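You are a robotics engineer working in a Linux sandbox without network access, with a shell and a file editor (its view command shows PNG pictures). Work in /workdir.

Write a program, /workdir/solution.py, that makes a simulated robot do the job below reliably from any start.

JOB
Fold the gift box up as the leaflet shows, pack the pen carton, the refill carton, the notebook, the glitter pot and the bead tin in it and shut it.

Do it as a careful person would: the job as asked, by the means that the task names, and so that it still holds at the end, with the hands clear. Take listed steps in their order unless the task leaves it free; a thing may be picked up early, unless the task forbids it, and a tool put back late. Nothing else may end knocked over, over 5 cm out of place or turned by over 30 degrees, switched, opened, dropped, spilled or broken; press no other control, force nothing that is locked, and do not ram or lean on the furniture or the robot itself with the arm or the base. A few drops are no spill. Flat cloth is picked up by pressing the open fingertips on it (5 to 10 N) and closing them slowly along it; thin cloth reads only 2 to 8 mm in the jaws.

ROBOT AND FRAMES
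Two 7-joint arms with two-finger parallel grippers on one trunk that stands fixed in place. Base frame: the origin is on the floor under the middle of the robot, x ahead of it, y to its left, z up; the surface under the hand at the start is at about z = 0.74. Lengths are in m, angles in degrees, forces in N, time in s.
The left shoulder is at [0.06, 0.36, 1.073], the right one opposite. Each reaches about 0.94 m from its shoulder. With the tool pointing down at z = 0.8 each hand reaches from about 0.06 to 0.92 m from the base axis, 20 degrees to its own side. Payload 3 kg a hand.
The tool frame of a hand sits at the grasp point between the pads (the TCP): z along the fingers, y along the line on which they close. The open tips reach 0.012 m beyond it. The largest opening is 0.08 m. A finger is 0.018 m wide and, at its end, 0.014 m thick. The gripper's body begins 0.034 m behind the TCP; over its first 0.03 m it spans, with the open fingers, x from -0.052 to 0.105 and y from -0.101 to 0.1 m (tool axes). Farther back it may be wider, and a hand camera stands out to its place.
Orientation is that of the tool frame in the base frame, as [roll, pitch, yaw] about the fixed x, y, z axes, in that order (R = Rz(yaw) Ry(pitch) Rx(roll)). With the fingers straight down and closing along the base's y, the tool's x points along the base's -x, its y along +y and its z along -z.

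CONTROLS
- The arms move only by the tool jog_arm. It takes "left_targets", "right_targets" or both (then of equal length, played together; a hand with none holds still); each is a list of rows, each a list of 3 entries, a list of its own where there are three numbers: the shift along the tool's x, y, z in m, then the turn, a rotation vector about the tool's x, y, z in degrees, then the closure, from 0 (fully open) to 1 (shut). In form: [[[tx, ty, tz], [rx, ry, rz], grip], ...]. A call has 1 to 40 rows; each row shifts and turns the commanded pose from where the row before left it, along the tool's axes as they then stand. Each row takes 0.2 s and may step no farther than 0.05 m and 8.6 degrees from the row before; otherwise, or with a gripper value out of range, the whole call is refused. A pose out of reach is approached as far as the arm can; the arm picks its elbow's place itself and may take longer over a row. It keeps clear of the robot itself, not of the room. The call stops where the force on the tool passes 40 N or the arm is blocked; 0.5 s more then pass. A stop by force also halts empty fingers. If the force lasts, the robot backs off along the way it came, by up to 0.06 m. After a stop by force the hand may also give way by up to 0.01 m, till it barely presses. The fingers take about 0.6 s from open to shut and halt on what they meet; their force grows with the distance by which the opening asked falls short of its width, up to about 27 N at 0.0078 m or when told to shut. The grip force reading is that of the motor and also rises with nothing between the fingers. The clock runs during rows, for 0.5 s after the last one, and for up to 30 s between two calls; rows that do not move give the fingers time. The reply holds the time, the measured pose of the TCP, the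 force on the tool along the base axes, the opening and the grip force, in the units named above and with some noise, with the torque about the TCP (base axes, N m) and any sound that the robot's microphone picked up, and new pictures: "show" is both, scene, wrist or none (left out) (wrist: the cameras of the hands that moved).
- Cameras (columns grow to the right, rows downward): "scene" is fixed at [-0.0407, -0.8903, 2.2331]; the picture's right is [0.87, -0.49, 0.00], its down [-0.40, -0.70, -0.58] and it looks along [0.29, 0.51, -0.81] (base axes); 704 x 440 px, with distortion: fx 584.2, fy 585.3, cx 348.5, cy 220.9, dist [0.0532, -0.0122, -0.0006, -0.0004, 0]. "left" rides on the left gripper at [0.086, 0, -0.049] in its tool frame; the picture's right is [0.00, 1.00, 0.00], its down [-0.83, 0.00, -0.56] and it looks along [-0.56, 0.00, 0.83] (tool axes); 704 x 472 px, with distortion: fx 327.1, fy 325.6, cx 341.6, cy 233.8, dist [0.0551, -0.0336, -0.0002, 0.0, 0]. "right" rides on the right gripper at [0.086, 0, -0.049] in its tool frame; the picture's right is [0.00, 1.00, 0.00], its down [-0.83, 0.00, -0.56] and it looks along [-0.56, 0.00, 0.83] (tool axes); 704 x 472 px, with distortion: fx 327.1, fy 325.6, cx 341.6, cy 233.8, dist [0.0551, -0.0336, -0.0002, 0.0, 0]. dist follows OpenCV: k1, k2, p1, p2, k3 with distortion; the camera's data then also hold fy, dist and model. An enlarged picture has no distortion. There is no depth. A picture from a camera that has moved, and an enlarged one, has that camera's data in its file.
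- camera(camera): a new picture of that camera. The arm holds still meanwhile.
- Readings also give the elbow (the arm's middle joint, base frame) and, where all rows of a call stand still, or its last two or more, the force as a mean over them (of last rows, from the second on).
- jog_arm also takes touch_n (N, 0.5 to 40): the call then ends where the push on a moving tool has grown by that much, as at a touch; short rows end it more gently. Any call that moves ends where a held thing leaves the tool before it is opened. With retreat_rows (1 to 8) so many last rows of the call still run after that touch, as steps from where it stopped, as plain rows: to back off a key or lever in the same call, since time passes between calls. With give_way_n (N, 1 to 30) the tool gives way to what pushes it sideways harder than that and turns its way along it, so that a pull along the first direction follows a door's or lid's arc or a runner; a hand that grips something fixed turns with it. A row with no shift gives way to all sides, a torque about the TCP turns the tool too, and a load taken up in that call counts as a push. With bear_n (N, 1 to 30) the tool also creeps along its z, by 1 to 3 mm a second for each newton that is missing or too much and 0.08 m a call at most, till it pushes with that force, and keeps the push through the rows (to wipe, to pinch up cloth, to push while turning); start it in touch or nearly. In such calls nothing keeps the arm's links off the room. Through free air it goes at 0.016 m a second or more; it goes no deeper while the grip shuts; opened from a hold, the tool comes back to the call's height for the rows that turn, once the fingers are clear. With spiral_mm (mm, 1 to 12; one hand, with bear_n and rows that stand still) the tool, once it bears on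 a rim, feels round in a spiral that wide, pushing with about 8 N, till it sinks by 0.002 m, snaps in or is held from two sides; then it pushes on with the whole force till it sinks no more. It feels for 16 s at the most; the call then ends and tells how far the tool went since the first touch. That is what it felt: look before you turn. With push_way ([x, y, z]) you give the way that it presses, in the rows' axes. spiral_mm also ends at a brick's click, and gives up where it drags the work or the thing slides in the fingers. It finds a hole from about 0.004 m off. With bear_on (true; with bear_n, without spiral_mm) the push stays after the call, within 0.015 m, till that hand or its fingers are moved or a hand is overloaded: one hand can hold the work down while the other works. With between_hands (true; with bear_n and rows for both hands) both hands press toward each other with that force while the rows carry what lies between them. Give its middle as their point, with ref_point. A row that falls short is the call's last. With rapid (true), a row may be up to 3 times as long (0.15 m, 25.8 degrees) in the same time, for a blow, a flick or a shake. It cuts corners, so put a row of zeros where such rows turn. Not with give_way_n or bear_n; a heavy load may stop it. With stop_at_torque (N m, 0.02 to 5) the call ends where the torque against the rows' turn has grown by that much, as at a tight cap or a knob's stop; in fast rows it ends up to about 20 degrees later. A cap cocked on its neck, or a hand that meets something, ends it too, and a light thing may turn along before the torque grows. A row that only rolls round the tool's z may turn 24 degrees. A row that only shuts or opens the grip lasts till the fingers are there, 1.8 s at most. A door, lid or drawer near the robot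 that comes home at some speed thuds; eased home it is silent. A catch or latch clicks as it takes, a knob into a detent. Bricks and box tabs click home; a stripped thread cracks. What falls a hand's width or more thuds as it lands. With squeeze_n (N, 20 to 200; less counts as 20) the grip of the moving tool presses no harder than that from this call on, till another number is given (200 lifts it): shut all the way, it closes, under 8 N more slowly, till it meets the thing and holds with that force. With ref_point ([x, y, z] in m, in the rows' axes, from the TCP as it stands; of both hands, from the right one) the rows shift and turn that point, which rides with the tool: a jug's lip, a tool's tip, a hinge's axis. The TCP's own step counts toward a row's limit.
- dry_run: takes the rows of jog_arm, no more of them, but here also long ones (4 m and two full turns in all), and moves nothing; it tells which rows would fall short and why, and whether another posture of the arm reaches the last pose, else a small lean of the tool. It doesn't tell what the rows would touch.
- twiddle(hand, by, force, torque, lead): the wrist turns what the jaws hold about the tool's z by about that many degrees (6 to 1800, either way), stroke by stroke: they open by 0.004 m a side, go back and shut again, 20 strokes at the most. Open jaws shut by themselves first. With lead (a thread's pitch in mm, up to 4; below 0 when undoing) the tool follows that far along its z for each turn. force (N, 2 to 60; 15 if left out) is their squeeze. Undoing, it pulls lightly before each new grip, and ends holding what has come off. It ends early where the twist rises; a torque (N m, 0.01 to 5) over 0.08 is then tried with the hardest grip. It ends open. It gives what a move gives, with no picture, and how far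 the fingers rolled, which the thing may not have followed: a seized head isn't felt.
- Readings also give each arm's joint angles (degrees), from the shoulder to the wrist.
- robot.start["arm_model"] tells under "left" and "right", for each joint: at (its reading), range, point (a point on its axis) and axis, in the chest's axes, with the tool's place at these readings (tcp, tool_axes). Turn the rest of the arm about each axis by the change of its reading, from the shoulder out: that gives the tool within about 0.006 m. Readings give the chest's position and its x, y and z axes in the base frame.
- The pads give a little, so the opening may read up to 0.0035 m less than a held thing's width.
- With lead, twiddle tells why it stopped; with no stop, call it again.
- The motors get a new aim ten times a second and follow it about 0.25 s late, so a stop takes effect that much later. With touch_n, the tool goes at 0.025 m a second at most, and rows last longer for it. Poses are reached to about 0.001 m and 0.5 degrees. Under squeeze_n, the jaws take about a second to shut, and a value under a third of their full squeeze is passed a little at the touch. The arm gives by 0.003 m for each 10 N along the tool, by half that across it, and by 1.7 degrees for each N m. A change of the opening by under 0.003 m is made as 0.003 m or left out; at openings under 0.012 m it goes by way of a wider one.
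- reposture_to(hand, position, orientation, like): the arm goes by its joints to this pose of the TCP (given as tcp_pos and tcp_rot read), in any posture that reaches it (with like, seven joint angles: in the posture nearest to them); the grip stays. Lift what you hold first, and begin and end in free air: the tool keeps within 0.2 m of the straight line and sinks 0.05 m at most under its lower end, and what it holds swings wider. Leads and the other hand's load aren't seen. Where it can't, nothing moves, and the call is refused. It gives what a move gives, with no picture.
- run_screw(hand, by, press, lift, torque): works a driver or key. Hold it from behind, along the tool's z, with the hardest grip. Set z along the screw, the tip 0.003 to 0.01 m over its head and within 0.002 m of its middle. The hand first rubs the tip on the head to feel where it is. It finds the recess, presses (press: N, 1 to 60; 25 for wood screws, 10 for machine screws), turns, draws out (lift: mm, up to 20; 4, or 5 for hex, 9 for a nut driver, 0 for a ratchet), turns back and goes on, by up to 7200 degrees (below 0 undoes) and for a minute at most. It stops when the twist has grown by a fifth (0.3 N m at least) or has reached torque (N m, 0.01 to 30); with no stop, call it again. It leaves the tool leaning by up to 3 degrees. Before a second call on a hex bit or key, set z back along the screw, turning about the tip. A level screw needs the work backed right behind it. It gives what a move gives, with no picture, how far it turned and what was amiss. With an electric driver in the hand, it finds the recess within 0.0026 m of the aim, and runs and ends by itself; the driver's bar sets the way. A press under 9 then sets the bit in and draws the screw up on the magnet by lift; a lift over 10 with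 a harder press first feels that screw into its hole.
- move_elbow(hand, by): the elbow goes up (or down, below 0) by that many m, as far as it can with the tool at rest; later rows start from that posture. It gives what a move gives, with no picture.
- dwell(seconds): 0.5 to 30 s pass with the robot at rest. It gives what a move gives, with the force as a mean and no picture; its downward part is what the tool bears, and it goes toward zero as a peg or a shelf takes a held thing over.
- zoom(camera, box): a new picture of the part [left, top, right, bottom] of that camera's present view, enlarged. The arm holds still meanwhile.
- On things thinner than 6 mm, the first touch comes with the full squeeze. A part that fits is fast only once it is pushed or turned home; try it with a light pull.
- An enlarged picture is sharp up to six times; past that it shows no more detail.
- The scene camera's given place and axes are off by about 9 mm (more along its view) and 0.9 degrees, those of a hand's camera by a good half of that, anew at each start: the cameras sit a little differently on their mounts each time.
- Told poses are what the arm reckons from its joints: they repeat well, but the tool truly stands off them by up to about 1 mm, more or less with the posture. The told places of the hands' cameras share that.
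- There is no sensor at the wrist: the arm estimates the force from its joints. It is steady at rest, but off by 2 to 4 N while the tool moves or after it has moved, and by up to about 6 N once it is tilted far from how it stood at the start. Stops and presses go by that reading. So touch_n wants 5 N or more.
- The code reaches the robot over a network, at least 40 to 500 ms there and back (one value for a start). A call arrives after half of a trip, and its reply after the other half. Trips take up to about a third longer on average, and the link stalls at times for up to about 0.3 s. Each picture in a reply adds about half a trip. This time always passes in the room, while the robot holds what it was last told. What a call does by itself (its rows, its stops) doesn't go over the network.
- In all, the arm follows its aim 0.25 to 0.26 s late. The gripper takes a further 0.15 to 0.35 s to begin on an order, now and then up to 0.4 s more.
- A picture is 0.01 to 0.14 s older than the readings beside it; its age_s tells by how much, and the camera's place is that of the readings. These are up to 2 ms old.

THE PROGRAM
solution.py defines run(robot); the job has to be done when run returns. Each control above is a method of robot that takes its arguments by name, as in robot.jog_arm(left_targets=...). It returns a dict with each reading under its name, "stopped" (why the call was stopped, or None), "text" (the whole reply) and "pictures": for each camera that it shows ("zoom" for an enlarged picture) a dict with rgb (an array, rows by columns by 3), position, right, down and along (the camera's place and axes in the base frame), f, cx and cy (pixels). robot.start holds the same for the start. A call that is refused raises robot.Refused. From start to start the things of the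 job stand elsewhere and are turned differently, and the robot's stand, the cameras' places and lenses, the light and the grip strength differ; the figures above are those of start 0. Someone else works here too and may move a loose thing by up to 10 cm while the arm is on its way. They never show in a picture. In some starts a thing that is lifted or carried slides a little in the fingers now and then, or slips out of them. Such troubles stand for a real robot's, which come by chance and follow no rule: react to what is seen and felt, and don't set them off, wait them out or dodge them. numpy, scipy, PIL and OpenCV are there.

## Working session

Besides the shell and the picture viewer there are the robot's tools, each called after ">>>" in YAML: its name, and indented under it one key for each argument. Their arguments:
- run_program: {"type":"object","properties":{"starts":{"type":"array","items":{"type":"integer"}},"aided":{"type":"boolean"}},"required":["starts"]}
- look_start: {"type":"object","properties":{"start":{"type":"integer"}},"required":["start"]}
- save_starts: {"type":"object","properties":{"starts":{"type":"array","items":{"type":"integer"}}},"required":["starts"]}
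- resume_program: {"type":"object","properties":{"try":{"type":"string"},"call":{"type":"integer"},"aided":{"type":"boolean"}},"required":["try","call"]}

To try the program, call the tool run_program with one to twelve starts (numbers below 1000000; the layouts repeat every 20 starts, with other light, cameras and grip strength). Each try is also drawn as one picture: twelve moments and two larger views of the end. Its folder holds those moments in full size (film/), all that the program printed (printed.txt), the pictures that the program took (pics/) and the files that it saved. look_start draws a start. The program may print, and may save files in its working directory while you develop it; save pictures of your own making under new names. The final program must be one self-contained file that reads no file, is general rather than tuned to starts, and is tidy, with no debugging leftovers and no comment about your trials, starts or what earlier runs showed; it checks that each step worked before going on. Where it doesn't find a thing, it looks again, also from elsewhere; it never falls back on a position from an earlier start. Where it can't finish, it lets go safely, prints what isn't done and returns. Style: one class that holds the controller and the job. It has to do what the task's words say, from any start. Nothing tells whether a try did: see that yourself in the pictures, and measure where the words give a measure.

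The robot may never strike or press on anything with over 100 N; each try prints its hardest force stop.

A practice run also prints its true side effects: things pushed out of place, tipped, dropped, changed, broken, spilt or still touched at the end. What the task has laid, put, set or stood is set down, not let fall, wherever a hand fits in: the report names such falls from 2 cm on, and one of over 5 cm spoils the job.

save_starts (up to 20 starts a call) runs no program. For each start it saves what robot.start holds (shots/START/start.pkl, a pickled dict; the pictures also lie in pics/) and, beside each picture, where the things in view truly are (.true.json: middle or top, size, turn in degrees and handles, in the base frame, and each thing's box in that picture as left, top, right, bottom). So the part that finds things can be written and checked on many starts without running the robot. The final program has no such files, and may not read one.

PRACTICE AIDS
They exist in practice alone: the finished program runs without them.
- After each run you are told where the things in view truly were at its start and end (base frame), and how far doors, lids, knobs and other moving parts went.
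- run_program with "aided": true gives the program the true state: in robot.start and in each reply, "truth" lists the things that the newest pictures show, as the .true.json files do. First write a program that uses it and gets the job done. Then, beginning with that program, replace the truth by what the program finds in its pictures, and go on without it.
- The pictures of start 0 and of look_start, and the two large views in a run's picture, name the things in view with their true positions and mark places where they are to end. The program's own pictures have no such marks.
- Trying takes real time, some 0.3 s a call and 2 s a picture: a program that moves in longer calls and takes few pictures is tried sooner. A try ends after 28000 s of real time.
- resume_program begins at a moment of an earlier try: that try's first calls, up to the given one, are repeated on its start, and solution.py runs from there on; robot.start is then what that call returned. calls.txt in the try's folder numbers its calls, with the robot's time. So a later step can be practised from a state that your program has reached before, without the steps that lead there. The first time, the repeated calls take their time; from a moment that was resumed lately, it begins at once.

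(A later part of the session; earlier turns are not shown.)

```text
truly, parts that move: gift box front wall turns from 90 (shut) to 0 (open) degrees: -0 at the start, -0 to 89.8 on the way, 89.4 at the end; gift box right side turns from 90 (shut) to 0 (open) degrees: 0 at the start, 0 to 144.3 on the way, 89.4 at the end; gift box right front ear turns from 90 (shut) to 0 (open) degrees: -0 at the start, -22.7 to 152.9 on the way, 89.6 at the end; gift box wall top turns from 90 (shut) to 0 (open) degrees: -0 at the start, -0 to 85.8 on the way, 85.6 at the end; gift box inner wall turns from 90 (shut) to 0 (open) degrees: 0 at the start, 0 to 109 on the way, 93.6 at the end; gift box left side turns from 90 (shut) to 0 (open) degrees: 0 at the start, 0 to 145.3 on the way, 89.2 at the end; gift box left front ear turns from 90 (shut) to 0 (open) degrees: -0 at the start, -25.2 to 153.8 on the way, 89.6 at the end; gift box back wall turns from 90 (shut) to 0 (open) degrees: -0 at the start, -0.2 to 90.5 on the way, 87.4 at the end
The box is folded, packed and shut.
end 269 MB 401 774 rt 1018

start 118: the program ran to its end; ended at 849 s after 445 calls; force stops 0; side effects: none; picture: runs/098_start118/film.png
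truly, at the start (base frame, m): gift box middle [0.6, -0.156, 0.741], turned 163.0 degrees; pen carton middle [0.582, 0.12, 0.768], turned 149.0 degrees; gift box inside top [0.6, -0.158, 0.743], turned 163.0 degrees; refill carton middle [0.618, 0.165, 0.766], turned 152.0 degrees; notebook middle [0.696, 0.229, 0.766], turned 156.0 degrees; glitter pot middle [0.602, 0.251, 0.767], turned 152.0 degrees; bead tin middle [0.637, 0.317, 0.767], turned 152.0 degrees; gift box right side middle [0.49, -0.122, 0.741], turned to 0.0 degrees (shut 90.0, open 0.0); order board middle [0.632, 0.212, 0.749], turned 152.0 degrees; gift box right back ear middle [0.455, -0.237, 0.741], turned to 0.0 degrees (shut 90.0, open 0.0); gift box right front ear middle [0.526, -0.005, 0.741], turned to -0.0 degrees (shut 90.0, open 0.0); gift box back wall middle [0.565, -0.272, 0.741], turned to -0.0 degrees (shut 90.0, open 0.0); gift box front wall middle [0.636, -0.041, 0.741], turned to -0.0 degrees (shut 90.0, open 0.0); gift box wall top middle [0.644, -0.014, 0.741], turned to -0.0 degrees (shut 90.0, open 0.0); gift box left side middle [0.711, -0.19, 0.741], turned to 0.0 degrees (shut 90.0, open 0.0); gift box inner wall middle [0.651, 0.011, 0.741], turned to 0.0 degrees (shut 90.0, open 0.0)
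truly, at the end (base frame, m): gift box middle [0.555, -0.074, 0.741], turned 178.0 degrees; gift box wall top middle [0.559, 0.02, 0.79], turned to 87.4 degrees (shut 90.0, open 0.0); gift box front wall middle [0.559, 0.023, 0.766], turned to 89.4 degrees (shut 90.0, open 0.0); gift box inner wall middle [0.558, 0.016, 0.766], turned to 91.8 degrees (shut 90.0, open 0.0); gift box lid flap middle [0.558, 0.011, 0.77], turned to 87.0 degrees (shut 90.0, open 0.0); order board middle [0.633, 0.224, 0.749], turned 153.0 degrees; gift box lid middle [0.555, -0.081, 0.79], turned to 92.6 degrees (shut 90.0, open 0.0); gift box right lid wing middle [0.468, -0.075, 0.771], turned to 90.6 degrees (shut 90.0, open 0.0); gift box left lid wing middle [0.642, -0.081, 0.771], turned to 90.1 degrees (shut 90.0, open 0.0); gift box right side middle [0.464, -0.07, 0.766], turned to 89.5 degrees (shut 90.0, open 0.0); gift box left side middle [0.647, -0.077, 0.766], turned to 89.2 degrees (shut 90.0, open 0.0); gift box back wall middle [0.552, -0.171, 0.766], turned to 87.4 degrees (shut 90.0, open 0.0)
truly, parts that move: gift box right side turns from 90 (shut) to 0 (open) degrees: 0 at the start, 0 to 145.3 on the way, 89.5 at the end; gift box right back ear turns from 90 (shut) to 0 (open) degrees: 0 at the start, -25.2 to 152.5 on the way, 89.4 at the end; gift box right front ear turns from 90 (shut) to 0 (open) degrees: -0 at the start, -25.2 to 153.3 on the way, 89.6 at the end; gift box back wall turns from 90 (shut) to 0 (open) degrees: -0 at the start, -0.4 to 90.5 on the way, 87.4 at the end; gift box front wall turns from 90 (shut) to 0 (open) degrees: -0 at the start, -0 to 89.8 on the way, 89.4 at the end; gift box wall top turns from 90 (shut) to 0 (open)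 degrees: -0 at the start, -0 to 87.8 on the way, 87.4 at the end; gift box left side turns from 90 (shut) to 0 (open) degrees: 0 at the start, 0 to 146.7 on the way, 89.2 at the end; gift box inner wall turns from 90 (shut) to 0 (open) degrees: 0 at the start, 0 to 107.1 on the way, 91.8 at the end
The box is folded, packed and shut.
end 270 MB 445 849 rt 1133

start 113: the program ran to its end; ended at 658 s after 345 calls; force stops 4, the hardest at 40 N; side effects: none; picture: runs/098_start113/film.png
truly, at the start (base frame, m): gift box middle [0.584, -0.045, 0.741], turned 148.0 degrees; pen carton middle [0.555, 0.315, 0.768], turned 116.0 degrees; gift box inside top [0.583, -0.046, 0.743], turned 148.0 degrees; refill carton middle [0.61, 0.333, 0.766], turned 119.0 degrees; notebook middle [0.71, 0.343, 0.766], turned 122.0 degrees; glitter pot middle [0.644, 0.414, 0.767], turned 118.0 degrees; bead tin middle [0.71, 0.449, 0.767], turned 118.0 degrees; gift box right side middle [0.485, 0.016, 0.741], turned to 0.0 degrees (shut 90.0, open 0.0); gift box right back ear middle [0.422, -0.087, 0.741], turned to 0.0 degrees (shut 90.0, open 0.0); gift box back wall middle [0.521, -0.148, 0.741], turned to -0.0 degrees (shut 90.0, open 0.0); gift box right front ear middle [0.549, 0.12, 0.741], turned to -0.0 degrees (shut 90.0, open 0.0); gift box right lid wing middle [0.368, -0.194, 0.741], turned to 0.0 degrees (shut 90.0, open 0.0); gift box front wall middle [0.647, 0.058, 0.741], turned to -0.0 degrees (shut 90.0, open 0.0); gift box lid middle [0.46, -0.246, 0.741], turned to -0.0 degrees (shut 90.0, open 0.0); gift box left side middle [0.682, -0.106, 0.741], turned to -0.0 degrees (shut 90.0, open 0.0); gift box left back ear middle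 [0.619, -0.208, 0.741], turned to 0.0 degrees (shut 90.0, open 0.0)
truly, at the end (base frame, m): gift box middle [0.587, -0.006, 0.741], turned 178.0 degrees; gift box inside top [0.587, -0.008, 0.743], turned 178.0 degrees; gift box wall top middle [0.591, 0.087, 0.79], turned to 87.6 degrees (shut 90.0, open 0.0); gift box inner wall middle [0.591, 0.084, 0.766], turned to 91.5 degrees (shut 90.0, open 0.0); gift box front wall middle [0.591, 0.091, 0.766], turned to 89.4 degrees (shut 90.0, open 0.0); gift box left front ear middle [0.654, 0.085, 0.766], turned to 89.6 degrees (shut 90.0, open 0.0); gift box lid flap middle [0.574, -0.344, 0.768], turned to 52.4 degrees (shut 90.0, open 0.0); gift box right side middle [0.496, -0.002, 0.766], turned to 89.4 degrees (shut 90.0, open 0.0); gift box left side middle [0.679, -0.01, 0.766], turned to 89.1 degrees (shut 90.0, open 0.0); gift box right back ear middle [0.519, -0.097, 0.766], turned to 88.0 degrees (shut 90.0, open 0.0); gift box lid middle [0.578, -0.242, 0.749], turned to -3.6 degrees (shut 90.0, open 0.0); gift box left back ear middle [0.648, -0.105, 0.766], turned to 84.0 degrees (shut 90.0, open 0.0); gift box right lid wing middle [0.491, -0.241, 0.768], turned to 89.9 degrees (shut 90.0, open 0.0); gift box left lid wing middle [0.665, -0.248, 0.768], turned to 90.2 degrees (shut 90.0, open 0.0); gift box back wall middle [0.582, -0.127, 0.744], turned to 5.6 degrees (shut 90.0, open 0.0); gift box leaflet middle [0.964, -0.013, 0.873], turned -89.0 degrees
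truly, parts that move: gift box right side turns from 90 (shut) to 0 (open) degrees: 0 at the start, 0 to 145.5 on the way, 89.4 at the end; gift box right back ear turns from 90 (shut) to 0 (open) degrees: 0 at the start, -25.8 to 153.6 on the way, 88 at the end; gift box back wall turns from 90 (shut) to 0 (open) degrees: -0 at the start, -0.2 to 5.6 on the way, 5.6 at the end; gift box right front ear turns from 90 (shut) to 0 (open) degrees: -0 at the start, -25.9 to 154.4 on the way, 89.6 at the end; gift box right lid wing turns from 90 (shut) to 0 (open) degrees: 0 at the start, 0 to 153.9 on the way, 89.9 at the end; gift box front wall turns from 90 (shut) to 0 (open) degrees: -0 at the start, -0 to 89.7 on the way, 89.4 at the end; gift box lid turns from 90 (shut) to 0 (open) degrees: -0 at the start, -5.7 to 14.2 on the way, -3.6 at the end; gift box left side turns from 90 (shut) to 0 (open) degrees: -0 at the start, -0 to 146.1 on the way, 89.1 at the end
To raise the lid has failed: stopped in row 19 (left hand): the force on the tool passed its limit at 40 N (the readings are from after the stop); the commanded pose is now the measured one.
To raise the lid has failed: stopped in row 19 (right hand): the force on the tool passed its limit at 40 N (the readings are from after the stop); the commanded pose is now the measured one.
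To raise the lid has failed: stopped in row 19 (left hand): the force on the tool passed its limit at 40 N (the readings are from after the stop); the commanded pose is now the measured one.
To raise the lid has failed: stopped in row 19 (left hand): the force on the tool passed its limit at 40 N (the readings are from after the stop); the commanded pose is now the measured one.
Not done: raise the lid, pack the pen carton, pack the refill carton, pack the notebook, pack the glitter pot, pack the bead tin, check the order, shut the lid.
end 270 MB 345 658 rt 858

start 110: the program ran to its end; ended at 985 s after 426 calls; force stops 0; side effects: none; picture: runs/098_start110/film.png
truly, at the start (base frame, m): gift box middle [0.577, -0.201, 0.741], turned 178.0 degrees; pen carton middle [0.607, 0.142, 0.768], turned -171.0 degrees; gift box inside top [0.576, -0.203, 0.743], turned 178.0 degrees; refill carton middle [0.606, 0.2, 0.766], turned -168.0 degrees; notebook middle [0.625, 0.298, 0.766], turned -165.0 degrees; glitter pot middle [0.539, 0.256, 0.767], turned -169.0 degrees; bead tin middle [0.524, 0.329, 0.767], turned -169.0 degrees; order board middle [0.587, 0.245, 0.749], turned -169.0 degrees; gift box right side middle [0.461, -0.197, 0.741], turned to 0.0 degrees (shut 90.0, open 0.0); gift box left side middle [0.692, -0.205, 0.741], turned to 0.0 degrees (shut 90.0, open 0.0); gift box back wall middle [0.572, -0.322, 0.741], turned to -0.0 degrees (shut 90.0, open 0.0); gift box front wall middle [0.581, -0.08, 0.741], turned to -0.0 degrees (shut 90.0, open 0.0); gift box wall top middle [0.582, -0.053, 0.741], turned to -0.0 degrees (shut 90.0, open 0.0); gift box right back ear middle [0.457, -0.317, 0.741], turned to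 0.0 degrees (shut 90.0, open 0.0); gift box left back ear middle [0.688, -0.325, 0.741], turned to 0.0 degrees (shut 90.0, open 0.0); gift box right front ear middle [0.465, -0.075, 0.741], turned to -0.0 degrees (shut 90.0, open 0.0)
truly, at the end (base frame, m): gift box middle [0.569, -0.068, 0.741], turned 176.0 degrees; gift box wall top middle [0.576, 0.026, 0.79], turned to 83.8 degrees (shut 90.0, open 0.0); gift box front wall middle [0.577, 0.029, 0.766], turned to 89.4 degrees (shut 90.0, open 0.0); gift box inner wall middle [0.576, 0.022, 0.767], turned to 95.3 degrees (shut 90.0, open 0.0); gift box lid flap middle [0.576, 0.017, 0.77], turned to 87.1 degrees (shut 90.0, open 0.0); order board middle [0.587, 0.245, 0.749], turned -169.0 degrees; gift box lid middle [0.569, -0.075, 0.79], turned to 92.5 degrees (shut 90.0, open 0.0); gift box right lid wing middle [0.482, -0.065, 0.771], turned to 89.5 degrees (shut 90.0, open 0.0); gift box left lid wing middle [0.656, -0.078, 0.771], turned to 89.8 degrees (shut 90.0, open 0.0); gift box right side middle [0.478, -0.061, 0.766], turned to 89.6 degrees (shut 90.0, open 0.0); gift box left side middle [0.661, -0.075, 0.766], turned to 89.2 degrees (shut 90.0, open 0.0); gift box back wall middle [0.562, -0.165, 0.766], turned to 87.3 degrees (shut 90.0, open 0.0); gift box leaflet middle [0.902, -0.201, 0.873], turned -90.0 degrees
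truly, parts that move: gift box right side turns from 90 (shut) to 0 (open) degrees: 0 at the start, 0 to 145.4 on the way, 89.6 at the end; gift box left side turns from 90 (shut) to 0 (open) degrees: 0 at the start, 0 to 145.8 on the way, 89.2 at the end; gift box back wall turns from 90 (shut) to 0 (open) degrees: -0 at the start, -0.3 to 90.5 on the way, 87.3 at the end; gift box front wall turns from 90 (shut) to 0 (open) degrees: -0 at the start, -0 to 89.9 on the way, 89.4 at the end; gift box wall top turns from 90 (shut) to 0 (open) degrees: -0 at the start, -0 to 84.1 on the way, 83.8 at the end; gift box right back ear turns from 90 (shut) to 0 (open) degrees: 0 at the start, -25.6 to 154 on the way, 89.4 at the end; gift box left back ear turns from 90 (shut) to 0 (open) degrees: 0 at the start, -26.7 to 154.8 on the way, 89.4 at the end; gift box right front ear turns from 90 (shut) to 0 (open) degrees: -0 at the start, -25.7 to 153.7 on the way, 89.6 at the end
The box is folded, packed and shut.
end 269 MB 426 985 rt 1151

start 114: the program ran to its end; ended at 832 s after 483 calls; force stops 0; side effects: none; picture: runs/098_start114/film.png
truly, at the start (base frame, m): gift box middle [0.666, -0.146, 0.741], turned 171.0 degrees; pen carton middle [0.605, 0.249, 0.768], turned 88.0 degrees; gift box inside top [0.666, -0.147, 0.743], turned 171.0 degrees; refill carton middle [0.662, 0.239, 0.766], turned 91.0 degrees; notebook middle [0.755, 0.201, 0.766], turned 94.0 degrees; glitter pot middle [0.73, 0.294, 0.767], turned 90.0 degrees; bead tin middle [0.805, 0.295, 0.767], turned 90.0 degrees; gift box right side middle [0.552, -0.127, 0.741], turned to 0.0 degrees (shut 90.0, open 0.0); order board middle [0.71, 0.249, 0.749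], turned 90.0 degrees; gift box right back ear middle [0.533, -0.246, 0.741], turned to 0.0 degrees (shut 90.0, open 0.0); gift box right front ear middle [0.572, -0.006, 0.741], turned to -0.0 degrees (shut 90.0, open 0.0); gift box back wall middle [0.647, -0.265, 0.741], turned to -0.0 degrees (shut 90.0, open 0.0); gift box front wall middle [0.686, -0.027, 0.741], turned to -0.0 degrees (shut 90.0, open 0.0); gift box right lid wing middle [0.523, -0.365, 0.741], turned to 0.0 degrees (shut 90.0, open 0.0); gift box wall top middle [0.69, 0.0, 0.741], turned to -0.0 degrees (shut 90.0, open 0.0); gift box inner wall middle [0.695, 0.027, 0.741], turned to 0.0 degrees (shut 90.0, open 0.0)
truly, at the end (base frame, m): gift box middle [0.585, -0.014, 0.741], turned 178.0 degrees; gift box wall top middle [0.588, 0.079, 0.79], turned to 88.3 degrees (shut 90.0, open 0.0); gift box front wall middle [0.588, 0.083, 0.766], turned to 89.4 degrees (shut 90.0, open 0.0); gift box inner wall middle [0.588, 0.075, 0.766], turned to 90.9 degrees (shut 90.0, open 0.0); gift box lid flap middle [0.588, 0.071, 0.77], turned to 87.0 degrees (shut 90.0, open 0.0); order board middle [0.71, 0.249, 0.749], turned 90.0 degrees; gift box lid middle [0.585, -0.021, 0.789], turned to 92.6 degrees (shut 90.0, open 0.0); gift box left lid wing middle [0.672, -0.021, 0.771], turned to 89.6 degrees (shut 90.0, open 0.0); gift box right lid wing middle [0.498, -0.015, 0.771], turned to 88.3 degrees (shut 90.0, open 0.0); gift box left side middle [0.677, -0.017, 0.766], turned to 89.2 degrees (shut 90.0, open 0.0); gift box right side middle [0.494, -0.011, 0.766], turned to 89.5 degrees (shut 90.0, open 0.0); gift box back wall middle [0.582, -0.112, 0.766], turned to 87.3 degrees (shut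 90.0, open 0.0)
truly, parts that move: gift box right side turns from 90 (shut) to 0 (open) degrees: 0 at the start, 0 to 146.4 on the way, 89.5 at the end; gift box right back ear turns from 90 (shut) to 0 (open) degrees: 0 at the start, -27.9 to 153.5 on the way, 89.4 at the end; gift box right front ear turns from 90 (shut) to 0 (open) degrees: -0 at the start, -27.9 to 152.7 on the way, 89.6 at the end; gift box back wall turns from 90 (shut) to 0 (open) degrees: -0 at the start, -0.2 to 90.5 on the way, 87.3 at the end; gift box front wall turns from 90 (shut) to 0 (open) degrees: -0 at the start, -0 to 89.5 on the way, 89.4 at the end; gift box right lid wing turns from 90 (shut) to 0 (open) degrees: 0 at the start, 0 to 151.9 on the way, 88.3 at the end; gift box wall top turns from 90 (shut) to 0 (open) degrees: -0 at the start, -0 to 89.8 on the way, 88.3 at the end; gift box inner wall turns from 90 (shut) to 0 (open) degrees: 0 at the start, 0 to 102.7 on the way, 90.9 at the end
The box is folded, packed and shut.
end 270 MB 483 832 rt 1124
```

```bash
cd /workdir; for s in 101 100; do echo == $s; sed -n '/^fold the near wing/,$p' runs/098_start$s/log.txt | cut -c1-330; grep "fold the flap" runs/098_start$s/joints.txt | cut -d'|' -f2- | head -40; done
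```

```text
== 101
fold the near wing 243 448 rt 630
  look 248 d2.5 [ 2.4 -0.8 -0.6] 293 0.94 {'nbe': (96, 86)} 
  look 255 d2.8 [ 2.  -0.6 -0.4] 289 0.94 {'nbe': (96, 86)} 
  place near wing [ 420.7 -168.2   -6.3] [51.4] -> [ 473.  -128.6   -0.4] [0.]
  look 258 d4.0 [-1.6 -0.2  0.1] 180 0.84 {'nbe': (96, 86)} 
  look 264 d0.6 [-1.3 -0.7  0.1] 34 0.97 {'nbe': (96, 86)} 
  look 273 d1.8 [-0.6 -0.4  0.5] 94 0.98 {'nbe': (96, 86), 'nwing': (0, 0)} 
  look 276 d0.5 [-0.7 -0.7  0.4] 33 0.97 {'nbe': (96, 86)} 
  look 285 d3.0 [-0.5 -0.6  0.2] 97 0.99 {'nbe': (96, 86), 'nwing': (13, 14)} 
  look 289 d3.4 [-1.6 -0.5  0.4] 147 0.98 {'nbe': (96, 86)} 
  look 298 d0.6 [-1.6 -0.6  0.5] 69 0.99 {'nbe': (96, 86), 'nwing': (90, 89)} 
fold the flap 298 535 rt 734
  look 302 d1.9 [-1.8 -0.2  0.5] 109 0.96 {'nbe': (96, 86)} 
  look 308 d1.3 [-1.6 -1.5  0.5] 29 0.97 {'nbe': (96, 86)} 
  ! 310 ['stopped in row 4 (left hand): the force on the tool passed its limit at 40 N (the readings are from after the stop) (hand on the other arm); the commanded pose is now the']
FAILED fold the flap 310 stopped in row 4 (left hand): the force on the tool passed its limit at 40 N (the readings are from after the stop) (hand on the other arm); the commanded pose is now the measured one
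  back off 310
  ! 311 ['left hand out of reach, approached as far as the arm can: row 1 (row 1: the arm would meet the other arm; short by 0.01 m and 0.0 degrees)']
  ! 312 ['left hand out of reach, approached as far as the arm can: row 1 (row 1: the arm would meet the other arm; short by 0.037 m and 0.0 degrees)']
  back off 312
  ! 313 ['left hand out of reach, approached as far as the arm can: row 1 (row 1: the arm would meet the other arm; short by 0.01 m and 0.0 degrees)']
  ! 314 ['left hand out of reach, approached as far as the arm can: row 1 (row 1: the arm would meet the other arm; short by 0.034 m and 0.0 degrees)']
  back off 314
  ! 315 ['left hand out of reach, approached as far as the arm can: row 1 (row 1: the arm would meet the other arm; short by 0.009 m and 0.0 degrees)']
  ! 316 ['left hand out of reach, approached as far as the arm can: row 1 (row 1: the arm would meet the other arm; short by 0.031 m and 0.0 degrees)']
  back off 316
  ! 317 ['left hand out of reach, approached as far as the arm can: row 1 (row 1: the arm would meet the other arm; short by 0.009 m and 0.0 degrees)']
  back off 317
  ! 318 ['left hand out of reach, approached as far as the arm can: row 2 (row 2: the arm would meet the other arm; short by 0.006 m and 0.0 degrees)']
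end 270 MB 318 558 rt 758
299|l|45 65 16 65 -12 42 -28|268 114 1131|0 0 -3|-129 -18 116 153 57 38 -156|201 -304 1361|2 -1 2
300|l|47 64 16 64 -12 44 -26|258 110 1138|1 0 -2|-129 -18 116 153 57 38 -156|201 -304 1361|2 -1 2
303|l|47 65 15 64 -12 43 -26|260 107 1131|1 1 0|-129 -18 116 153 57 38 -156|201 -304 1361|2 -1 2
304|l|47 66 15 64 -12 42 -26|260 106 1124|-1 1 26|-129 -18 116 153 57 38 -156|201 -304 1361|2 -1 2
305|l|47 66 15 64 -12 42 -26|260 106 1124|1 1 29|-129 -18 116 153 57 38 -156|201 -304 1361|2 -1 2
306|r|47 66 15 64 -12 42 -26|260 106 1124|0 2 30|-127 -44 123 140 77 39 -75|270 -200 1265|0 -2 -1
309|r|47 66 15 64 -12 42 -26|260 106 1124|0 0 29|-128 -45 123 140 77 39 -75|272 -199 1263|0 -2 -1
310|r|47 66 15 64 -12 42 -26|260 107 1126|-1 1 3|-128 -45 124 140 78 39 -76|274 -199 1261|1 -2 -2
311|l|47 66 15 64 -12 42 -26|260 108 1129|0 0 -2|-126 -43 121 141 76 39 -74|265 -200 1271|2 -2 -1
312|l|47 66 15 64 -12 42 -26|260 108 1129|-0 0 -2|-126 -43 121 141 76 39 -74|265 -200 1271|2 -2 -1
313|l|47 65 15 65 -12 42 -26|259 109 1133|0 1 -2|-124 -42 118 142 73 40 -73|254 -201 1281|1 -2 -0
314|l|47 65 15 65 -12 42 -26|259 109 1133|0 1 -2|-124 -42 118 142 73 40 -72|254 -201 1281|1 -2 0
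315|l|47 64 15 65 -12 42 -26|260 110 1136|1 1 0|-121 -40 115 143 70 41 -71|246 -201 1289|1 -3 -1
316|l|47 64 16 65 -12 42 -26|260 110 1137|1 1 0|-121 -40 115 143 70 41 -71|246 -201 1289|1 -3 -1
317|l|47 64 16 66 -12 43 -26|260 110 1140|1 1 -0|-119 -39 112 144 68 41 -69|237 -202 1297|1 -0 -1
318|l|47 62 16 67 -12 44 -26|259 113 1152|1 1 -2|-114 -37 106 145 63 43 -66|219 -202 1310|1 -0 0
== 100
fold the near wing 233 529 rt 689
  place near wing [540.2 -85.1  -7.6] [0.] -> [540.2 -85.1  -7.6] [0.]
  look 237 d1.8 [-0.   0.2  0.4] 142 0.95 {'fbe': (94, 86)} 
  look 243 d0.8 [-0.4 -0.4  0.3] 42 1.00 {'fbe': (94, 86)} 
  look 252 d1.5 [ 0.1 -1.5 -0.4] 93 0.94 {'nwing': (-1, 0), 'fbe': (94, 86)} 
  look 255 d0.3 [-0.1 -1.3 -0.4] 43 1.00 {'fbe': (94, 86)} 
  look 264 d1.5 [-0.4 -1.4 -0. ] 94 0.95 {'nwing': (-1, 0), 'fbe': (94, 86)} 
  look 267 d0.3 [-0.5 -1.2 -0.1] 43 1.00 {'fbe': (94, 86)} 
  look 276 d2.3 [ 0.2 -0.9 -0.5] 91 0.96 {'nwing': (12, 13), 'fbe': (94, 86)} 
  look 280 d2.4 [-0.7 -0.5  0.6] 155 0.96 {'fbe': (94, 86)} 
  look 289 d0.6 [-0.7 -0.7 -0.3] 69 0.93 {'nwing': (90, 89), 'fbe': (94, 86)} 
fold the flap 289 639 rt 811
  look 293 d1.8 [-0.1 -0.5 -0.3] 119 0.96 {'fbe': (94, 86)} 
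  ! 297 ['right hand out of reach, approached as far as the arm can: row 16 (row 16: the arm would meet the other arm; short by 0.006 m and 0.0 degrees)', 'stopped in row 17 (right hand): the arm was blocked; the commanded pose is now the measured one']
FAILED fold the flap 297 stopped in row 17 (right hand): the arm was blocked; the commanded pose is now the measured one
  back off 297
  look 302 d0.6 [ 0.3 -0.2 -0.3] 486 0.91  
  look 304 d0.5 [ 0.7  0.  -0.4] 513 0.96 {'wt': (89, 84), 'flap': (-1, 0)} 
  look 307 d0.4 [ 1.   0.1 -0.4] 168 0.98 {'fbe': (94, 86)} 
  ! 311 ['right hand out of reach, approached as far as the arm can: row 18 (row 18: the arm would meet the other arm; short by 0.007 m and 0.0 degrees)']
FAILED fold the flap 311 a pose of the right hand is out of reach
  back off 311
  look 316 d4.2 [-0.1 -0.5  0.4] 510 0.96 {'fw': (84, 89), 'wt': (90, 84)} 
  look 318 d0.1 [-0.2 -0.5  0.4] 514 0.96 {'fw': (83, 89), 'wt': (91, 84), 'iw': (101, 95), 'flap': (0, 0), 'nfe': (84, 90), 'ffe': (85, 90)} 
  look 321 d0.4 [-0.  -0.1  0.4] 163 0.98 {'fbe': (94, 86)} 
  ! 325 ['right hand out of reach, approached as far as the arm can: row 18 (row 18: the arm would meet the other arm; short by 0.005 m and 0.0 degrees)']
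FAILED fold the flap 325 a pose of the right hand is out of reach
  back off 325
  ! 326 ['stopped in row 2 (left hand): the force on the tool passed its limit at 40 N (the readings are from after the stop); the commanded pose is now the measured one']
  ! 327 ['left hand out of reach, approached as far as the arm can: row 1 (row 1: the arm would meet the other arm; short by 0.036 m and 0.0 degrees)']
  back off 327
  back off 328
end 270 MB 329 723 rt 886
290|l|30 68 31 66 -30 45 -33|311 159 1125|0 -2 -1|-125 -16 121 152 63 34 -144|194 -293 1363|-0 -2 -0
291|l|31 66 31 69 -29 45 -31|308 157 1136|0 -2 1|-125 -16 121 152 63 34 -144|194 -293 1363|-0 -2 -0
294|l|32 67 31 68 -30 44 -31|307 155 1129|-1 -1 0|-125 -16 121 152 63 34 -144|194 -293 1363|-0 -2 -0
295|l|32 68 31 67 -30 44 -31|307 153 1123|-1 -0 26|-125 -16 121 152 63 34 -144|194 -293 1363|-0 -2 -0
296|l|32 68 31 67 -30 44 -31|307 153 1123|1 -3 32|-125 -16 121 152 63 34 -144|194 -293 1363|-0 -2 -0
297|r|32 68 31 68 -29 44 -31|308 153 1125|-3 1 4|-117 -38 117 141 67 39 -54|232 -193 1295|1 -2 0
298|l|22 51 35 85 -26 45 -32|307 204 1217|-2 -1 -1|-103 -32 91 144 49 48 -49|180 -214 1339|-0 -2 0
299|l|-21 28 45 128 -19 30 -60|266 379 1324|-1 -1 -1|-103 -32 91 144 49 48 -49|180 -213 1339|0 -1 1
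300|r|-21 28 45 128 -19 30 -60|266 379 1324|-0 -0 -0|-123 -15 115 145 43 35 -128|187 -300 1368|-0 -2 1
305|l|32 65 30 69 -27 45 -32|305 154 1140|0 -1 1|-123 -15 115 145 43 35 -128|187 -300 1368|-0 -1 0
308|l|33 66 29 68 -27 44 -32|305 152 1131|1 0 -0|-123 -15 115 145 43 35 -128|187 -300 1368|-0 -1 0
309|l|32 68 30 67 -29 44 -32|308 153 1122|-0 -2 26|-123 -15 115 145 43 35 -128|187 -300 1368|-0 -1 -0
310|l|32 68 30 67 -29 44 -32|308 153 1122|1 0 32|-123 -15 115 145 43 35 -128|187 -300 1368|-1 -1 -0
311|r|32 68 30 67 -29 44 -32|308 153 1122|1 -0 32|-156 -25 155 143 44 17 -41|260 -312 1326|-1 -1 1
312|l|22 50 35 86 -26 46 -33|308 206 1220|-0 -1 -0|-123 -4 108 147 11 31 -22|151 -361 1386|0 -2 1
313|l|-21 28 45 127 -19 30 -59|268 378 1323|-1 -2 -1|-123 -4 108 147 11 31 -22|153 -361 1386|-1 -1 2
314|r|-21 28 45 127 -19 30 -59|268 378 1323|-1 -1 -2|-139 -9 131 146 34 32 -121|182 -337 1374|-1 -1 1
319|l|32 64 30 70 -27 44 -32|305 155 1143|0 -2 0|-139 -9 131 146 34 32 -120|182 -337 1374|1 -1 -0
322|l|32 66 29 69 -28 44 -32|306 154 1134|-0 -2 1|-139 -9 131 146 34 32 -120|182 -337 1374|1 -1 -0
323|l|33 67 29 68 -28 43 -32|305 151 1127|1 -2 26|-139 -9 131 146 34 32 -120|182 -337 1374|1 -1 -0
324|l|33 67 29 69 -28 43 -32|305 152 1128|3 -5 29|-139 -9 131 146 34 32 -120|182 -337 1374|1 -1 -0
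325|r|33 67 29 69 -27 43 -32|305 152 1128|0 -8 32|-159 -24 158 144 42 16 -39|259 -317 1327|1 -0 1
326|l|33 67 29 69 -28 43 -32|305 152 1129|-0 -2 -1|-157 -23 155 144 42 17 -38|254 -314 1330|-0 -1 0
327|l|33 66 29 69 -28 43 -32|304 152 1133|2 -2 -1|-157 -24 155 144 42 17 -38|255 -314 1331|1 -2 1
328|l|23 49 33 86 -25 44 -33|304 204 1224|-1 -2 -0|-131 -8 118 148 19 29 -28|171 -344 1379|1 -2 1
329|l|16 42 35 96 -23 42 -36|298 237 1259|0 -1 -1|-134 -5 114 146 12 32 -29|157 -369 1385|0 -2 1
```

```bash
cd /workdir; for s in 113 104; do echo == $s; sed -n '/^fold the flap/,/^pack/p' runs/098_start$s/log.txt | cut -c1-230 | head -40; grep "raise the lid" runs/098_start$s/joints.txt | cut -d'|' -f2- | head -12; done; echo; sed -n '/^fold the front wall/,$p' runs/098_start115/log.txt | cut -c1-230;  grep "front wall" runs/098_start115/joints.txt | cut -d'|' -f2- | head -32
```

```text
== 113
fold the flap 263 507 rt 688
  look 267 d1.1 [ 0.3 -2.  -0.3] 130 0.97 {'fbe': (93, 84)} 
  look 273 d0.7 [ 0.7 -1.4 -0.3] 55 0.90 {'fbe': (93, 84)} 
  look 282 d1.0 [ 1.5 -0.8 -0.4] 67 0.96 {'flap': (15, 16), 'fbe': (93, 84)} 
  look 288 d0.5 [ 1.2 -0.7 -0.5] 32 0.45 {'flap': (63, 66), 'fbe': (93, 84)} 
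raise the lid 288 555 rt 746
  place lid [587.2 -25.7  -2.5] [0.] -> [587.2 -25.7  -2.5] [0.]
  look 292 d1.2 [ 1.2 -1.2 -0.5] 124 0.70 {'fbe': (93, 84)} 
  ! 301 ['stopped in row 19 (left hand): the force on the tool passed its limit at 40 N (the readings are from after the stop); the commanded pose is now the measured one']
FAILED raise the lid 301 stopped in row 19 (left hand): the force on the tool passed its limit at 40 N (the readings are from after the stop); the commanded pose is now the measured one
  back off 301
  look 306 d10.2 [ 0.7 -1.  -0.5] 385 0.74 {'flap': (63, 53), 'nfe': (84, 90), 'ffe': (84, 90)} 
  look 308 d2.3 [ 0.5  1.2 -0.5] 453 0.96 {'lid': (9, -4), 'flap': (70, 53), 'nwing': (91, 90), 'ffe': (84, 90), 'fwing': (91, 90)} {'bw': -1}
  place lid [586.5 -12.8  -2.5] [0.] -> [586.5 -12.8  -2.5] [0.]
  look 311 d2.2 [ 0.6 -0.9 -0.4] 260 0.92 {'flap': (71, 53), 'nfe': (85, 90), 'ffe': (84, 90)} 
  ! 315 ['stopped in row 19 (right hand): the force on the tool passed its limit at 40 N (the readings are from after the stop); the commanded pose is now the measured one']
FAILED raise the lid 315 stopped in row 19 (right hand): the force on the tool passed its limit at 40 N (the readings are from after the stop); the commanded pose is now the measured one
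  back off 315
  look 320 d2.1 [ 0.3  0.2 -0.4] 463 0.97 {'lid': (9, -4), 'flap': (73, 55), 'nfe': (84, 90), 'ffe': (84, 90)} 
  look 322 d1.2 [ 0.4 -1.1 -0.5] 477 0.96 {'lid': (-2, -4), 'flap': (75, 55), 'nfe': (83, 90), 'nwing': (90, 90), 'ffe': (83, 90), 'fwing': (90, 90)} {'bw': 4}
  place lid [586.4 -14.1  -2.5] [0.] -> [586.4 -14.1  -2.5] [0.]
  look 325 d0.4 [ 0.4 -0.7 -0.4] 256 0.90 {'flap': (77, 55), 'nfe': (84, 90), 'ffe': (83, 90)} 
  ! 329 ['stopped in row 19 (left hand): the force on the tool passed its limit at 40 N (the readings are from after the stop); the commanded pose is now the measured one']
FAILED raise the lid 329 stopped in row 19 (left hand): the force on the tool passed its limit at 40 N (the readings are from after the stop); the commanded pose is now the measured one
  back off 329
  look 334 d3.9 [ 0.   0.1 -0.5] 461 0.97 {'lid': (3, -4), 'flap': (77, 52), 'nfe': (83, 90), 'ffe': (82, 90)} 
  look 336 d0.2 [ 0.1 -0.1 -0.5] 465 0.97 {'lid': (6, -4), 'flap': (77, 52), 'nfe': (82, 90), 'nwing': (91, 90), 'ffe': (82, 90), 'fwing': (92, 90)} {'bw': 0}
  place lid [587.1 -10.1  -2.5] [0.] -> [587.1 -10.1  -2.5] [0.]
  look 339 d0.3 [-0.1 -0.3 -0.4] 264 0.92 {'flap': (77, 52), 'nfe': (83, 90), 'ffe': (83, 90)} 
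  ! 343 ['stopped in row 19 (left hand): the force on the tool passed its limit at 40 N (the readings are from after the stop); the commanded pose is now the measured one']
FAILED raise the lid 343 stopped in row 19 (left hand): the force on the tool passed its limit at 40 N (the readings are from after the stop); the commanded pose is now the measured one
  back off 343
  back off 344
end 270 MB 345 658 rt 858
289|l|29 65 24 69 -20 43 -38|318 172 1137|1 2 -2|-60 33 46 131 -20 29 -87|222 -522 1306|-2 1 1
290|l|10 42 22 107 -25 35 -44|319 280 1254|2 0 2|-60 33 46 131 -20 29 -87|222 -522 1306|-4 -1 -0
293|l|11 43 21 107 -26 33 -43|323 277 1247|0 0 1|-60 33 46 131 -20 29 -87|222 -522 1306|-4 -2 -0
294|l|11 45 20 106 -26 33 -43|327 276 1242|3 0 16|-60 33 46 131 -20 29 -87|222 -522 1306|-3 -2 -1
295|l|11 45 20 106 -26 33 -43|327 276 1242|2 1 18|-60 33 46 131 -20 29 -87|222 -522 1306|-3 -2 -1
296|r|11 45 20 106 -26 33 -43|327 276 1242|2 0 18|-46 37 38 130 11 24 -21|263 -502 1285|-2 -1 -0
297|r|11 45 20 106 -26 33 -43|327 276 1242|2 1 18|-46 37 37 130 11 24 -21|264 -500 1285|-4 3 4
298|r|11 45 20 106 -26 33 -43|327 276 1242|2 -1 18|-5 11 20 126 -30 54 38|200 -344 1366|-3 -3 -1
300|r|11 45 20 106 -26 33 -43|327 276 1242|1 1 18|-30 14 29 135 3 32 -3|206 -401 1362|-3 -1 -1
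301|r|11 44 20 106 -26 33 -43|326 276 1243|-0 1 4|-39 31 31 132 -17 22 -83|262 -470 1305|-2 -2 1
302|l|7 32 26 109 -20 42 -47|287 295 1299|3 0 -0|-50 16 45 134 -3 34 -91|197 -434 1360|-2 -1 -1
303|l|-16 25 33 125 -7 31 -71|263 371 1329|-0 1 -0|-50 16 45 134 -3 34 -91|197 -434 1360|-2 0 -0
== 104
fold the flap 345 571 rt 797
  look 349 d1.7 [-0.2 -0.1 -0.3] 139 0.97 {'nbe': (92, 85), 'fbe': (89, 84)} 
  look 355 d0.5 [ 0.3 -0.9 -0.3] 73 0.97 {'nbe': (92, 85), 'fbe': (89, 84)} 
  look 364 d0.6 [ 0.7 -0.8 -0.4] 101 0.97 {'flap': (0, 0), 'nbe': (92, 85), 'fbe': (89, 84)} 
  look 367 d0.3 [ 0.8 -0.6 -0.4] 74 0.97 {'nbe': (92, 85), 'fbe': (89, 84)} 
  look 376 d0.4 [ 1.2 -0.5 -0.4] 99 0.97 {'flap': (0, 0), 'nbe': (92, 85), 'fbe': (89, 84)} 
  look 379 d0.3 [ 1.1 -0.3 -0.5] 74 0.97 {'nbe': (92, 85), 'fbe': (89, 84)} 
  look 388 d0.3 [ 1.1 -1.1 -0.4] 71 0.97 {'flap': (12, 13), 'nbe': (92, 85), 'fbe': (89, 84)} 
  look 394 d0.3 [ 0.9 -1.3 -0.4] 31 0.43 {'flap': (62, 66), 'nbe': (92, 85), 'fbe': (89, 84)} 
raise the lid 394 648 rt 892
  place lid [ 471.9 -121.3    0.6] [0.] -> [ 471.9 -121.3    0.6] [0.]
  look 398 d2.4 [ 0.7 -0.5 -0.3] 113 0.63 {'wt': (86, 79), 'iw': (93, 100), 'nbe': (92, 85)} 
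  ! 407 ['stopped in row 19 (right hand): the force on the tool passed its limit at 40 N (the readings are from after the stop); the commanded pose is now the measured one']
FAILED raise the lid 407 stopped in row 19 (right hand): the force on the tool passed its limit at 40 N (the readings are from after the stop); the commanded pose is now the measured one
  back off 407
  look 412 d1.2 [ 0.1 -1.4 -0.3] 392 0.73 {'wt': (90, 79)} 
  look 414 d0.1 [ 0.  -1.4 -0.3] 509 0.96 {'wt': (91, 79), 'lid': (0, -2), 'flap': (63, 63), 'nfe': (84, 90), 'nwing': (90, 89)} {'bw': 4, 'fwing': 89}
  place lid [ 470.1 -119.4    0.7] [0.] -> [ 470.1 -119.4    0.7] [0.]
  look 417 d0.4 [-0.1 -1.  -0.2] 290 0.91 {'fw': (84, 90), 'wt': (90, 79), 'nfe': (84, 90), 'nbe': (92, 85), 'ffe': (85, 90)} 
  look 434 d0.4 [ 0.5 -0.  -0.2] 245 0.77 {'wt': (92, 79), 'lid': (4, 4), 'flap': (63, 66), 'nfe': (83, 90), 'ffe': (83, 90), 'fwing': (89, 88)} {'bw': 39, 'nwing': 91}
pack the pen carton 434 733 rt 1003
395|l|42 66 22 65 -21 43 -23|273 118 1129|-2 -1 -1|-99 46 66 139 -51 41 -83|91 -621 1265|1 0 -0
396|l|24 38 21 115 -26 31 -25|281 228 1274|-1 -1 -2|-99 46 66 139 -51 41 -83|91 -621 1265|1 -1 0
399|l|24 39 20 114 -27 29 -24|285 224 1267|-0 -0 -1|-99 46 66 139 -51 41 -83|91 -621 1265|1 -1 0
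400|l|25 41 20 114 -27 29 -24|287 220 1261|-0 -2 13|-99 46 66 139 -51 41 -83|91 -621 1265|1 -1 0
401|l|25 41 20 114 -27 29 -24|289 221 1261|0 -2 17|-99 46 66 139 -51 41 -83|91 -621 1265|1 -1 0
402|r|25 41 20 114 -27 29 -24|289 221 1261|-1 -2 18|-83 42 53 141 -20 29 -15|153 -602 1271|1 1 0
403|r|25 41 20 114 -27 29 -24|289 221 1261|0 -2 17|-83 42 52 141 -20 29 -15|153 -603 1270|-0 3 1
404|r|25 41 20 114 -27 29 -24|289 221 1261|-0 -3 16|-120 13 123 149 -43 48 35|104 -420 1391|-1 -2 -0
406|r|25 41 20 114 -27 29 -24|288 220 1260|-2 -0 17|-100 14 81 150 -8 31 -11|125 -463 1376|1 0 -1
407|r|25 41 20 114 -27 29 -24|288 221 1260|-1 0 2|-85 38 57 143 -53 30 -73|148 -586 1290|1 1 1
408|l|20 28 27 117 -20 39 -29|248 250 1317|1 -1 -2|-109 33 87 146 -37 42 -82|78 -553 1335|1 -0 -1
409|l|-5 15 37 141 -2 20 -56|210 323 1361|-0 -1 -1|-109 33 86 146 -37 42 -82|78 -553 1335|1 0 -1

fold the front wall 145 265 rt 396
  look 149 d1.0 [-0.3  1.   0.4] 169 0.94  
  look 155 d0.4 [-0.7 -0.2  0.3] 70 0.95  
  look 164 d0.5 [0.8 0.4 0.4] 98 0.92 {'fw': (20, 20), 'wt': (1, 1), 'iw': (1, 1), 'fbe': (92, 86)} 
  look 171 d0.4 [0.5 0.7 0.4] 128 0.89 {'fw': (47, 46), 'wt': (0, 1), 'iw': (2, 1), 'fbe': (92, 85)} 
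  ! 178 ['stopped in row 9 (right hand): the force on the tool passed its limit at 40 N (the readings are from after the stop); the commanded pose is now the measured one']
FAILED fold the front wall 178 stopped in row 9 (right hand): the force on the tool passed its limit at 40 N (the readings are from after the stop); the commanded pose is now the measured one
  back off 178
  look 183 d25.5 [-1.3 -1.1  0.5] 336 0.88 {'wt': (0, 43), 'iw': (2, 62), 'nfe': (76, 83), 'ffe': (77, 83)} 
  look 185 d0.4 [-1.  -1.1  0.5] 358 0.90 {'fw': (49, 51), 'wt': (46, 43), 'iw': (59, 62), 'nfe': (76, 83), 'ffe': (77, 83)} 
  look 188 d0.6 [-1.5 -1.5  0.5] 279 0.98 {'fw': (49, 51), 'wt': (40, 43), 'iw': (62, 62), 'nfe': (76, 83), 'ffe': (77, 83)} 
  look 191 d2.3 [-1.2  0.8  0.6] 122 0.98 {'nfe': (76, 83), 'nbe': (94, 72), 'fbe': (92, 71)} 
  ! 198 ["stopped in row 3 (left hand): the force on the tool changed by as much as was asked; the commanded pose now lies on the row's line, as far along as the tool got"]
FAILED fold the front wall 198 stopped in row 3 (left hand): the force on the tool changed by as much as was asked; the commanded pose now lies on the row's line, as far along as the tool got
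  back off 198
  look 203 d8.5 [ 0.  -0.8 -0.4] 381 0.89 {'nfe': (77, 83), 'ffe': (78, 83)} 
  look 205 d0.2 [ 0.2 -0.8 -0.4] 399 0.92 {'fw': (42, 51), 'wt': (48, 43), 'iw': (60, 62), 'nfe': (77, 83)} 
  look 208 d0.8 [-0.5 -0.9 -0.3] 318 0.99 {'fw': (50, 51), 'wt': (40, 43), 'iw': (66, 62), 'nfe': (77, 83)} 
  look 211 d2.0 [-0.4  1.  -0.2] 117 0.97 {'nfe': (77, 83), 'nbe': (94, 72), 'fbe': (92, 71)} 
  ! 218 ["stopped in row 5 (left hand): the force on the tool changed by as much as was asked; the commanded pose now lies on the row's line, as far along as the tool got"]
FAILED fold the front wall 218 stopped in row 5 (left hand): the force on the tool changed by as much as was asked; the commanded pose now lies on the row's line, as far along as the tool got
  back off 218
  look 223 d9.3 [-0.9 -1.  -0.4] 389 0.90 {'ffe': (78, 83)} 
  look 225 d0.4 [-0.7 -1.1 -0.5] 366 0.89 {'fw': (43, 51), 'wt': (48, 42), 'iw': (59, 62), 'ffe': (78, 83)} 
  look 228 d0.8 [-1.2 -1.5 -0.4] 276 0.98 {'fw': (49, 51), 'wt': (40, 42), 'iw': (41, 62), 'ffe': (78, 83)} 
  look 231 d1.9 [-0.8  0.4 -0.4] 110 0.95 {'iw': (42, 62), 'nbe': (94, 72), 'fbe': (92, 71)} 
  ! 238 ["stopped in row 5 (left hand): the force on the tool changed by as much as was asked; the commanded pose now lies on the row's line, as far along as the tool got"]
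FAILED fold the front wall 238 stopped in row 5 (left hand): the force on the tool changed by as much as was asked; the commanded pose now lies on the row's line, as far along as the tool got
  back off 238
  back off 239
end 270 MB 240 421 rt 613
146|r|-7 28 52 132 -37 26 -11|264 321 1325|-1 0 1|-21 20 18 154 -43 9 -56|241 -402 1342|2 -1 -3
147|r|-7 28 52 132 -37 26 -11|264 321 1325|-1 1 1|-25 18 22 155 -39 10 -61|227 -405 1349|-1 -1 -1
150|r|-7 28 52 132 -37 26 -11|264 321 1325|-1 1 1|-22 20 18 153 -43 9 -57|240 -406 1341|-1 -1 -0
151|r|-7 28 52 132 -37 26 -11|264 321 1325|-1 1 1|-19 22 14 152 -45 8 -55|249 -403 1335|3 -2 23
152|r|-7 28 52 132 -37 26 -11|264 321 1325|-1 1 1|-18 22 14 152 -45 8 -55|250 -402 1334|4 -3 32
153|l|25 37 23 121 -30 25 72|274 221 1277|-0 1 -1|-18 22 14 152 -46 7 -55|250 -402 1334|3 -3 33
156|l|25 37 22 121 -30 24 72|275 221 1276|0 1 1|-18 22 14 152 -46 7 -55|250 -402 1334|4 -3 32
157|l|26 38 22 120 -31 24 72|276 219 1271|0 1 6|-18 22 14 152 -46 7 -55|250 -402 1334|4 -3 32
158|l|26 39 22 120 -30 24 72|277 218 1269|1 5 2|-18 22 14 152 -46 7 -55|250 -402 1334|4 -3 32
159|l|46 35 2 123 -53 15 99|229 177 1284|1 9 3|-18 22 14 152 -46 7 -55|250 -402 1334|3 -4 32
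160|l|47 35 2 121 -48 18 105|226 171 1281|-1 10 2|-18 22 14 152 -46 7 -55|250 -402 1334|4 -4 32
161|l|45 28 9 118 -38 29 96|208 191 1311|-0 3 1|-18 22 14 152 -46 7 -55|250 -402 1334|3 -4 33
162|l|48 28 3 127 -46 20 104|205 190 1312|-0 1 1|-18 22 14 152 -46 7 -55|250 -402 1334|3 -4 32
165|l|29 29 15 131 -20 22 67|244 231 1308|0 -0 0|-18 22 14 152 -46 7 -55|250 -402 1334|3 -4 33
166|l|32 31 21 114 -17 37 70|237 210 1302|-0 3 1|-18 22 14 152 -46 7 -55|250 -402 1334|3 -3 32
168|l|26 23 21 129 -16 29 65|220 246 1334|-0 1 1|-18 22 14 152 -46 7 -55|250 -402 1334|3 -3 32
169|l|28 22 23 121 -13 39 66|211 239 1336|-0 2 1|-18 22 14 152 -46 7 -55|250 -402 1334|3 -3 32
172|l|2 32 41 141 4 -6 37|276 296 1308|0 1 2|-18 22 14 152 -46 7 -55|250 -402 1334|3 -3 32
173|l|4 32 40 139 4 -5 37|277 288 1305|3 5 8|-18 22 14 152 -46 7 -54|250 -402 1334|3 -4 32
174|l|47 35 7 107 -8 37 65|219 166 1282|1 -1 4|-18 22 14 152 -46 7 -54|250 -402 1334|3 -3 33
175|l|47 39 7 107 -8 33 66|229 157 1265|0 -5 7|-18 22 14 152 -46 7 -55|250 -402 1334|2 -3 33
176|l|46 37 6 112 -8 30 65|229 164 1273|-0 -7 -2|-18 22 14 152 -46 7 -55|250 -402 1334|3 -2 33
177|l|47 40 6 111 -9 28 65|233 159 1262|-1 -12 28|-18 22 14 152 -45 7 -55|251 -402 1334|4 -1 32
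178|l|47 39 6 111 -9 30 65|231 160 1267|0 0 2|-20 22 16 153 -45 7 -56|250 -406 1335|1 -1 -1
179|l|43 20 8 123 -5 37 60|189 223 1340|-0 1 1|-48 -2 48 159 7 22 -102|133 -350 1390|0 -2 -0
180|l|18 19 29 134 -8 20 -32|212 267 1346|-0 0 1|-48 -2 48 159 6 22 -102|133 -350 1390|1 0 -2
181|r|17 19 29 134 -8 20 -32|212 267 1346|3 0 1|-65 12 32 140 2 35 -129|157 -463 1367|-0 -2 -0
186|l|39 17 10 126 -5 36 59|183 237 1348|-1 2 1|-65 12 32 140 2 35 -129|157 -463 1367|-0 -0 -0
189|r|39 17 10 126 -5 36 59|183 237 1348|1 0 0|-23 18 23 154 -43 10 -54|230 -398 1349|-0 0 -1
192|r|39 17 10 126 -5 36 59|183 237 1348|1 0 1|-19 21 19 153 -47 9 -50|245 -398 1339|0 -1 1
193|r|39 17 10 126 -5 36 59|183 237 1348|1 0 1|-17 22 16 152 -49 8 -48|254 -396 1334|5 -0 24
194|r|39 17 10 126 -5 36 59|183 237 1348|1 0 0|-17 22 16 152 -49 8 -48|254 -396 1332|4 -1 34
```

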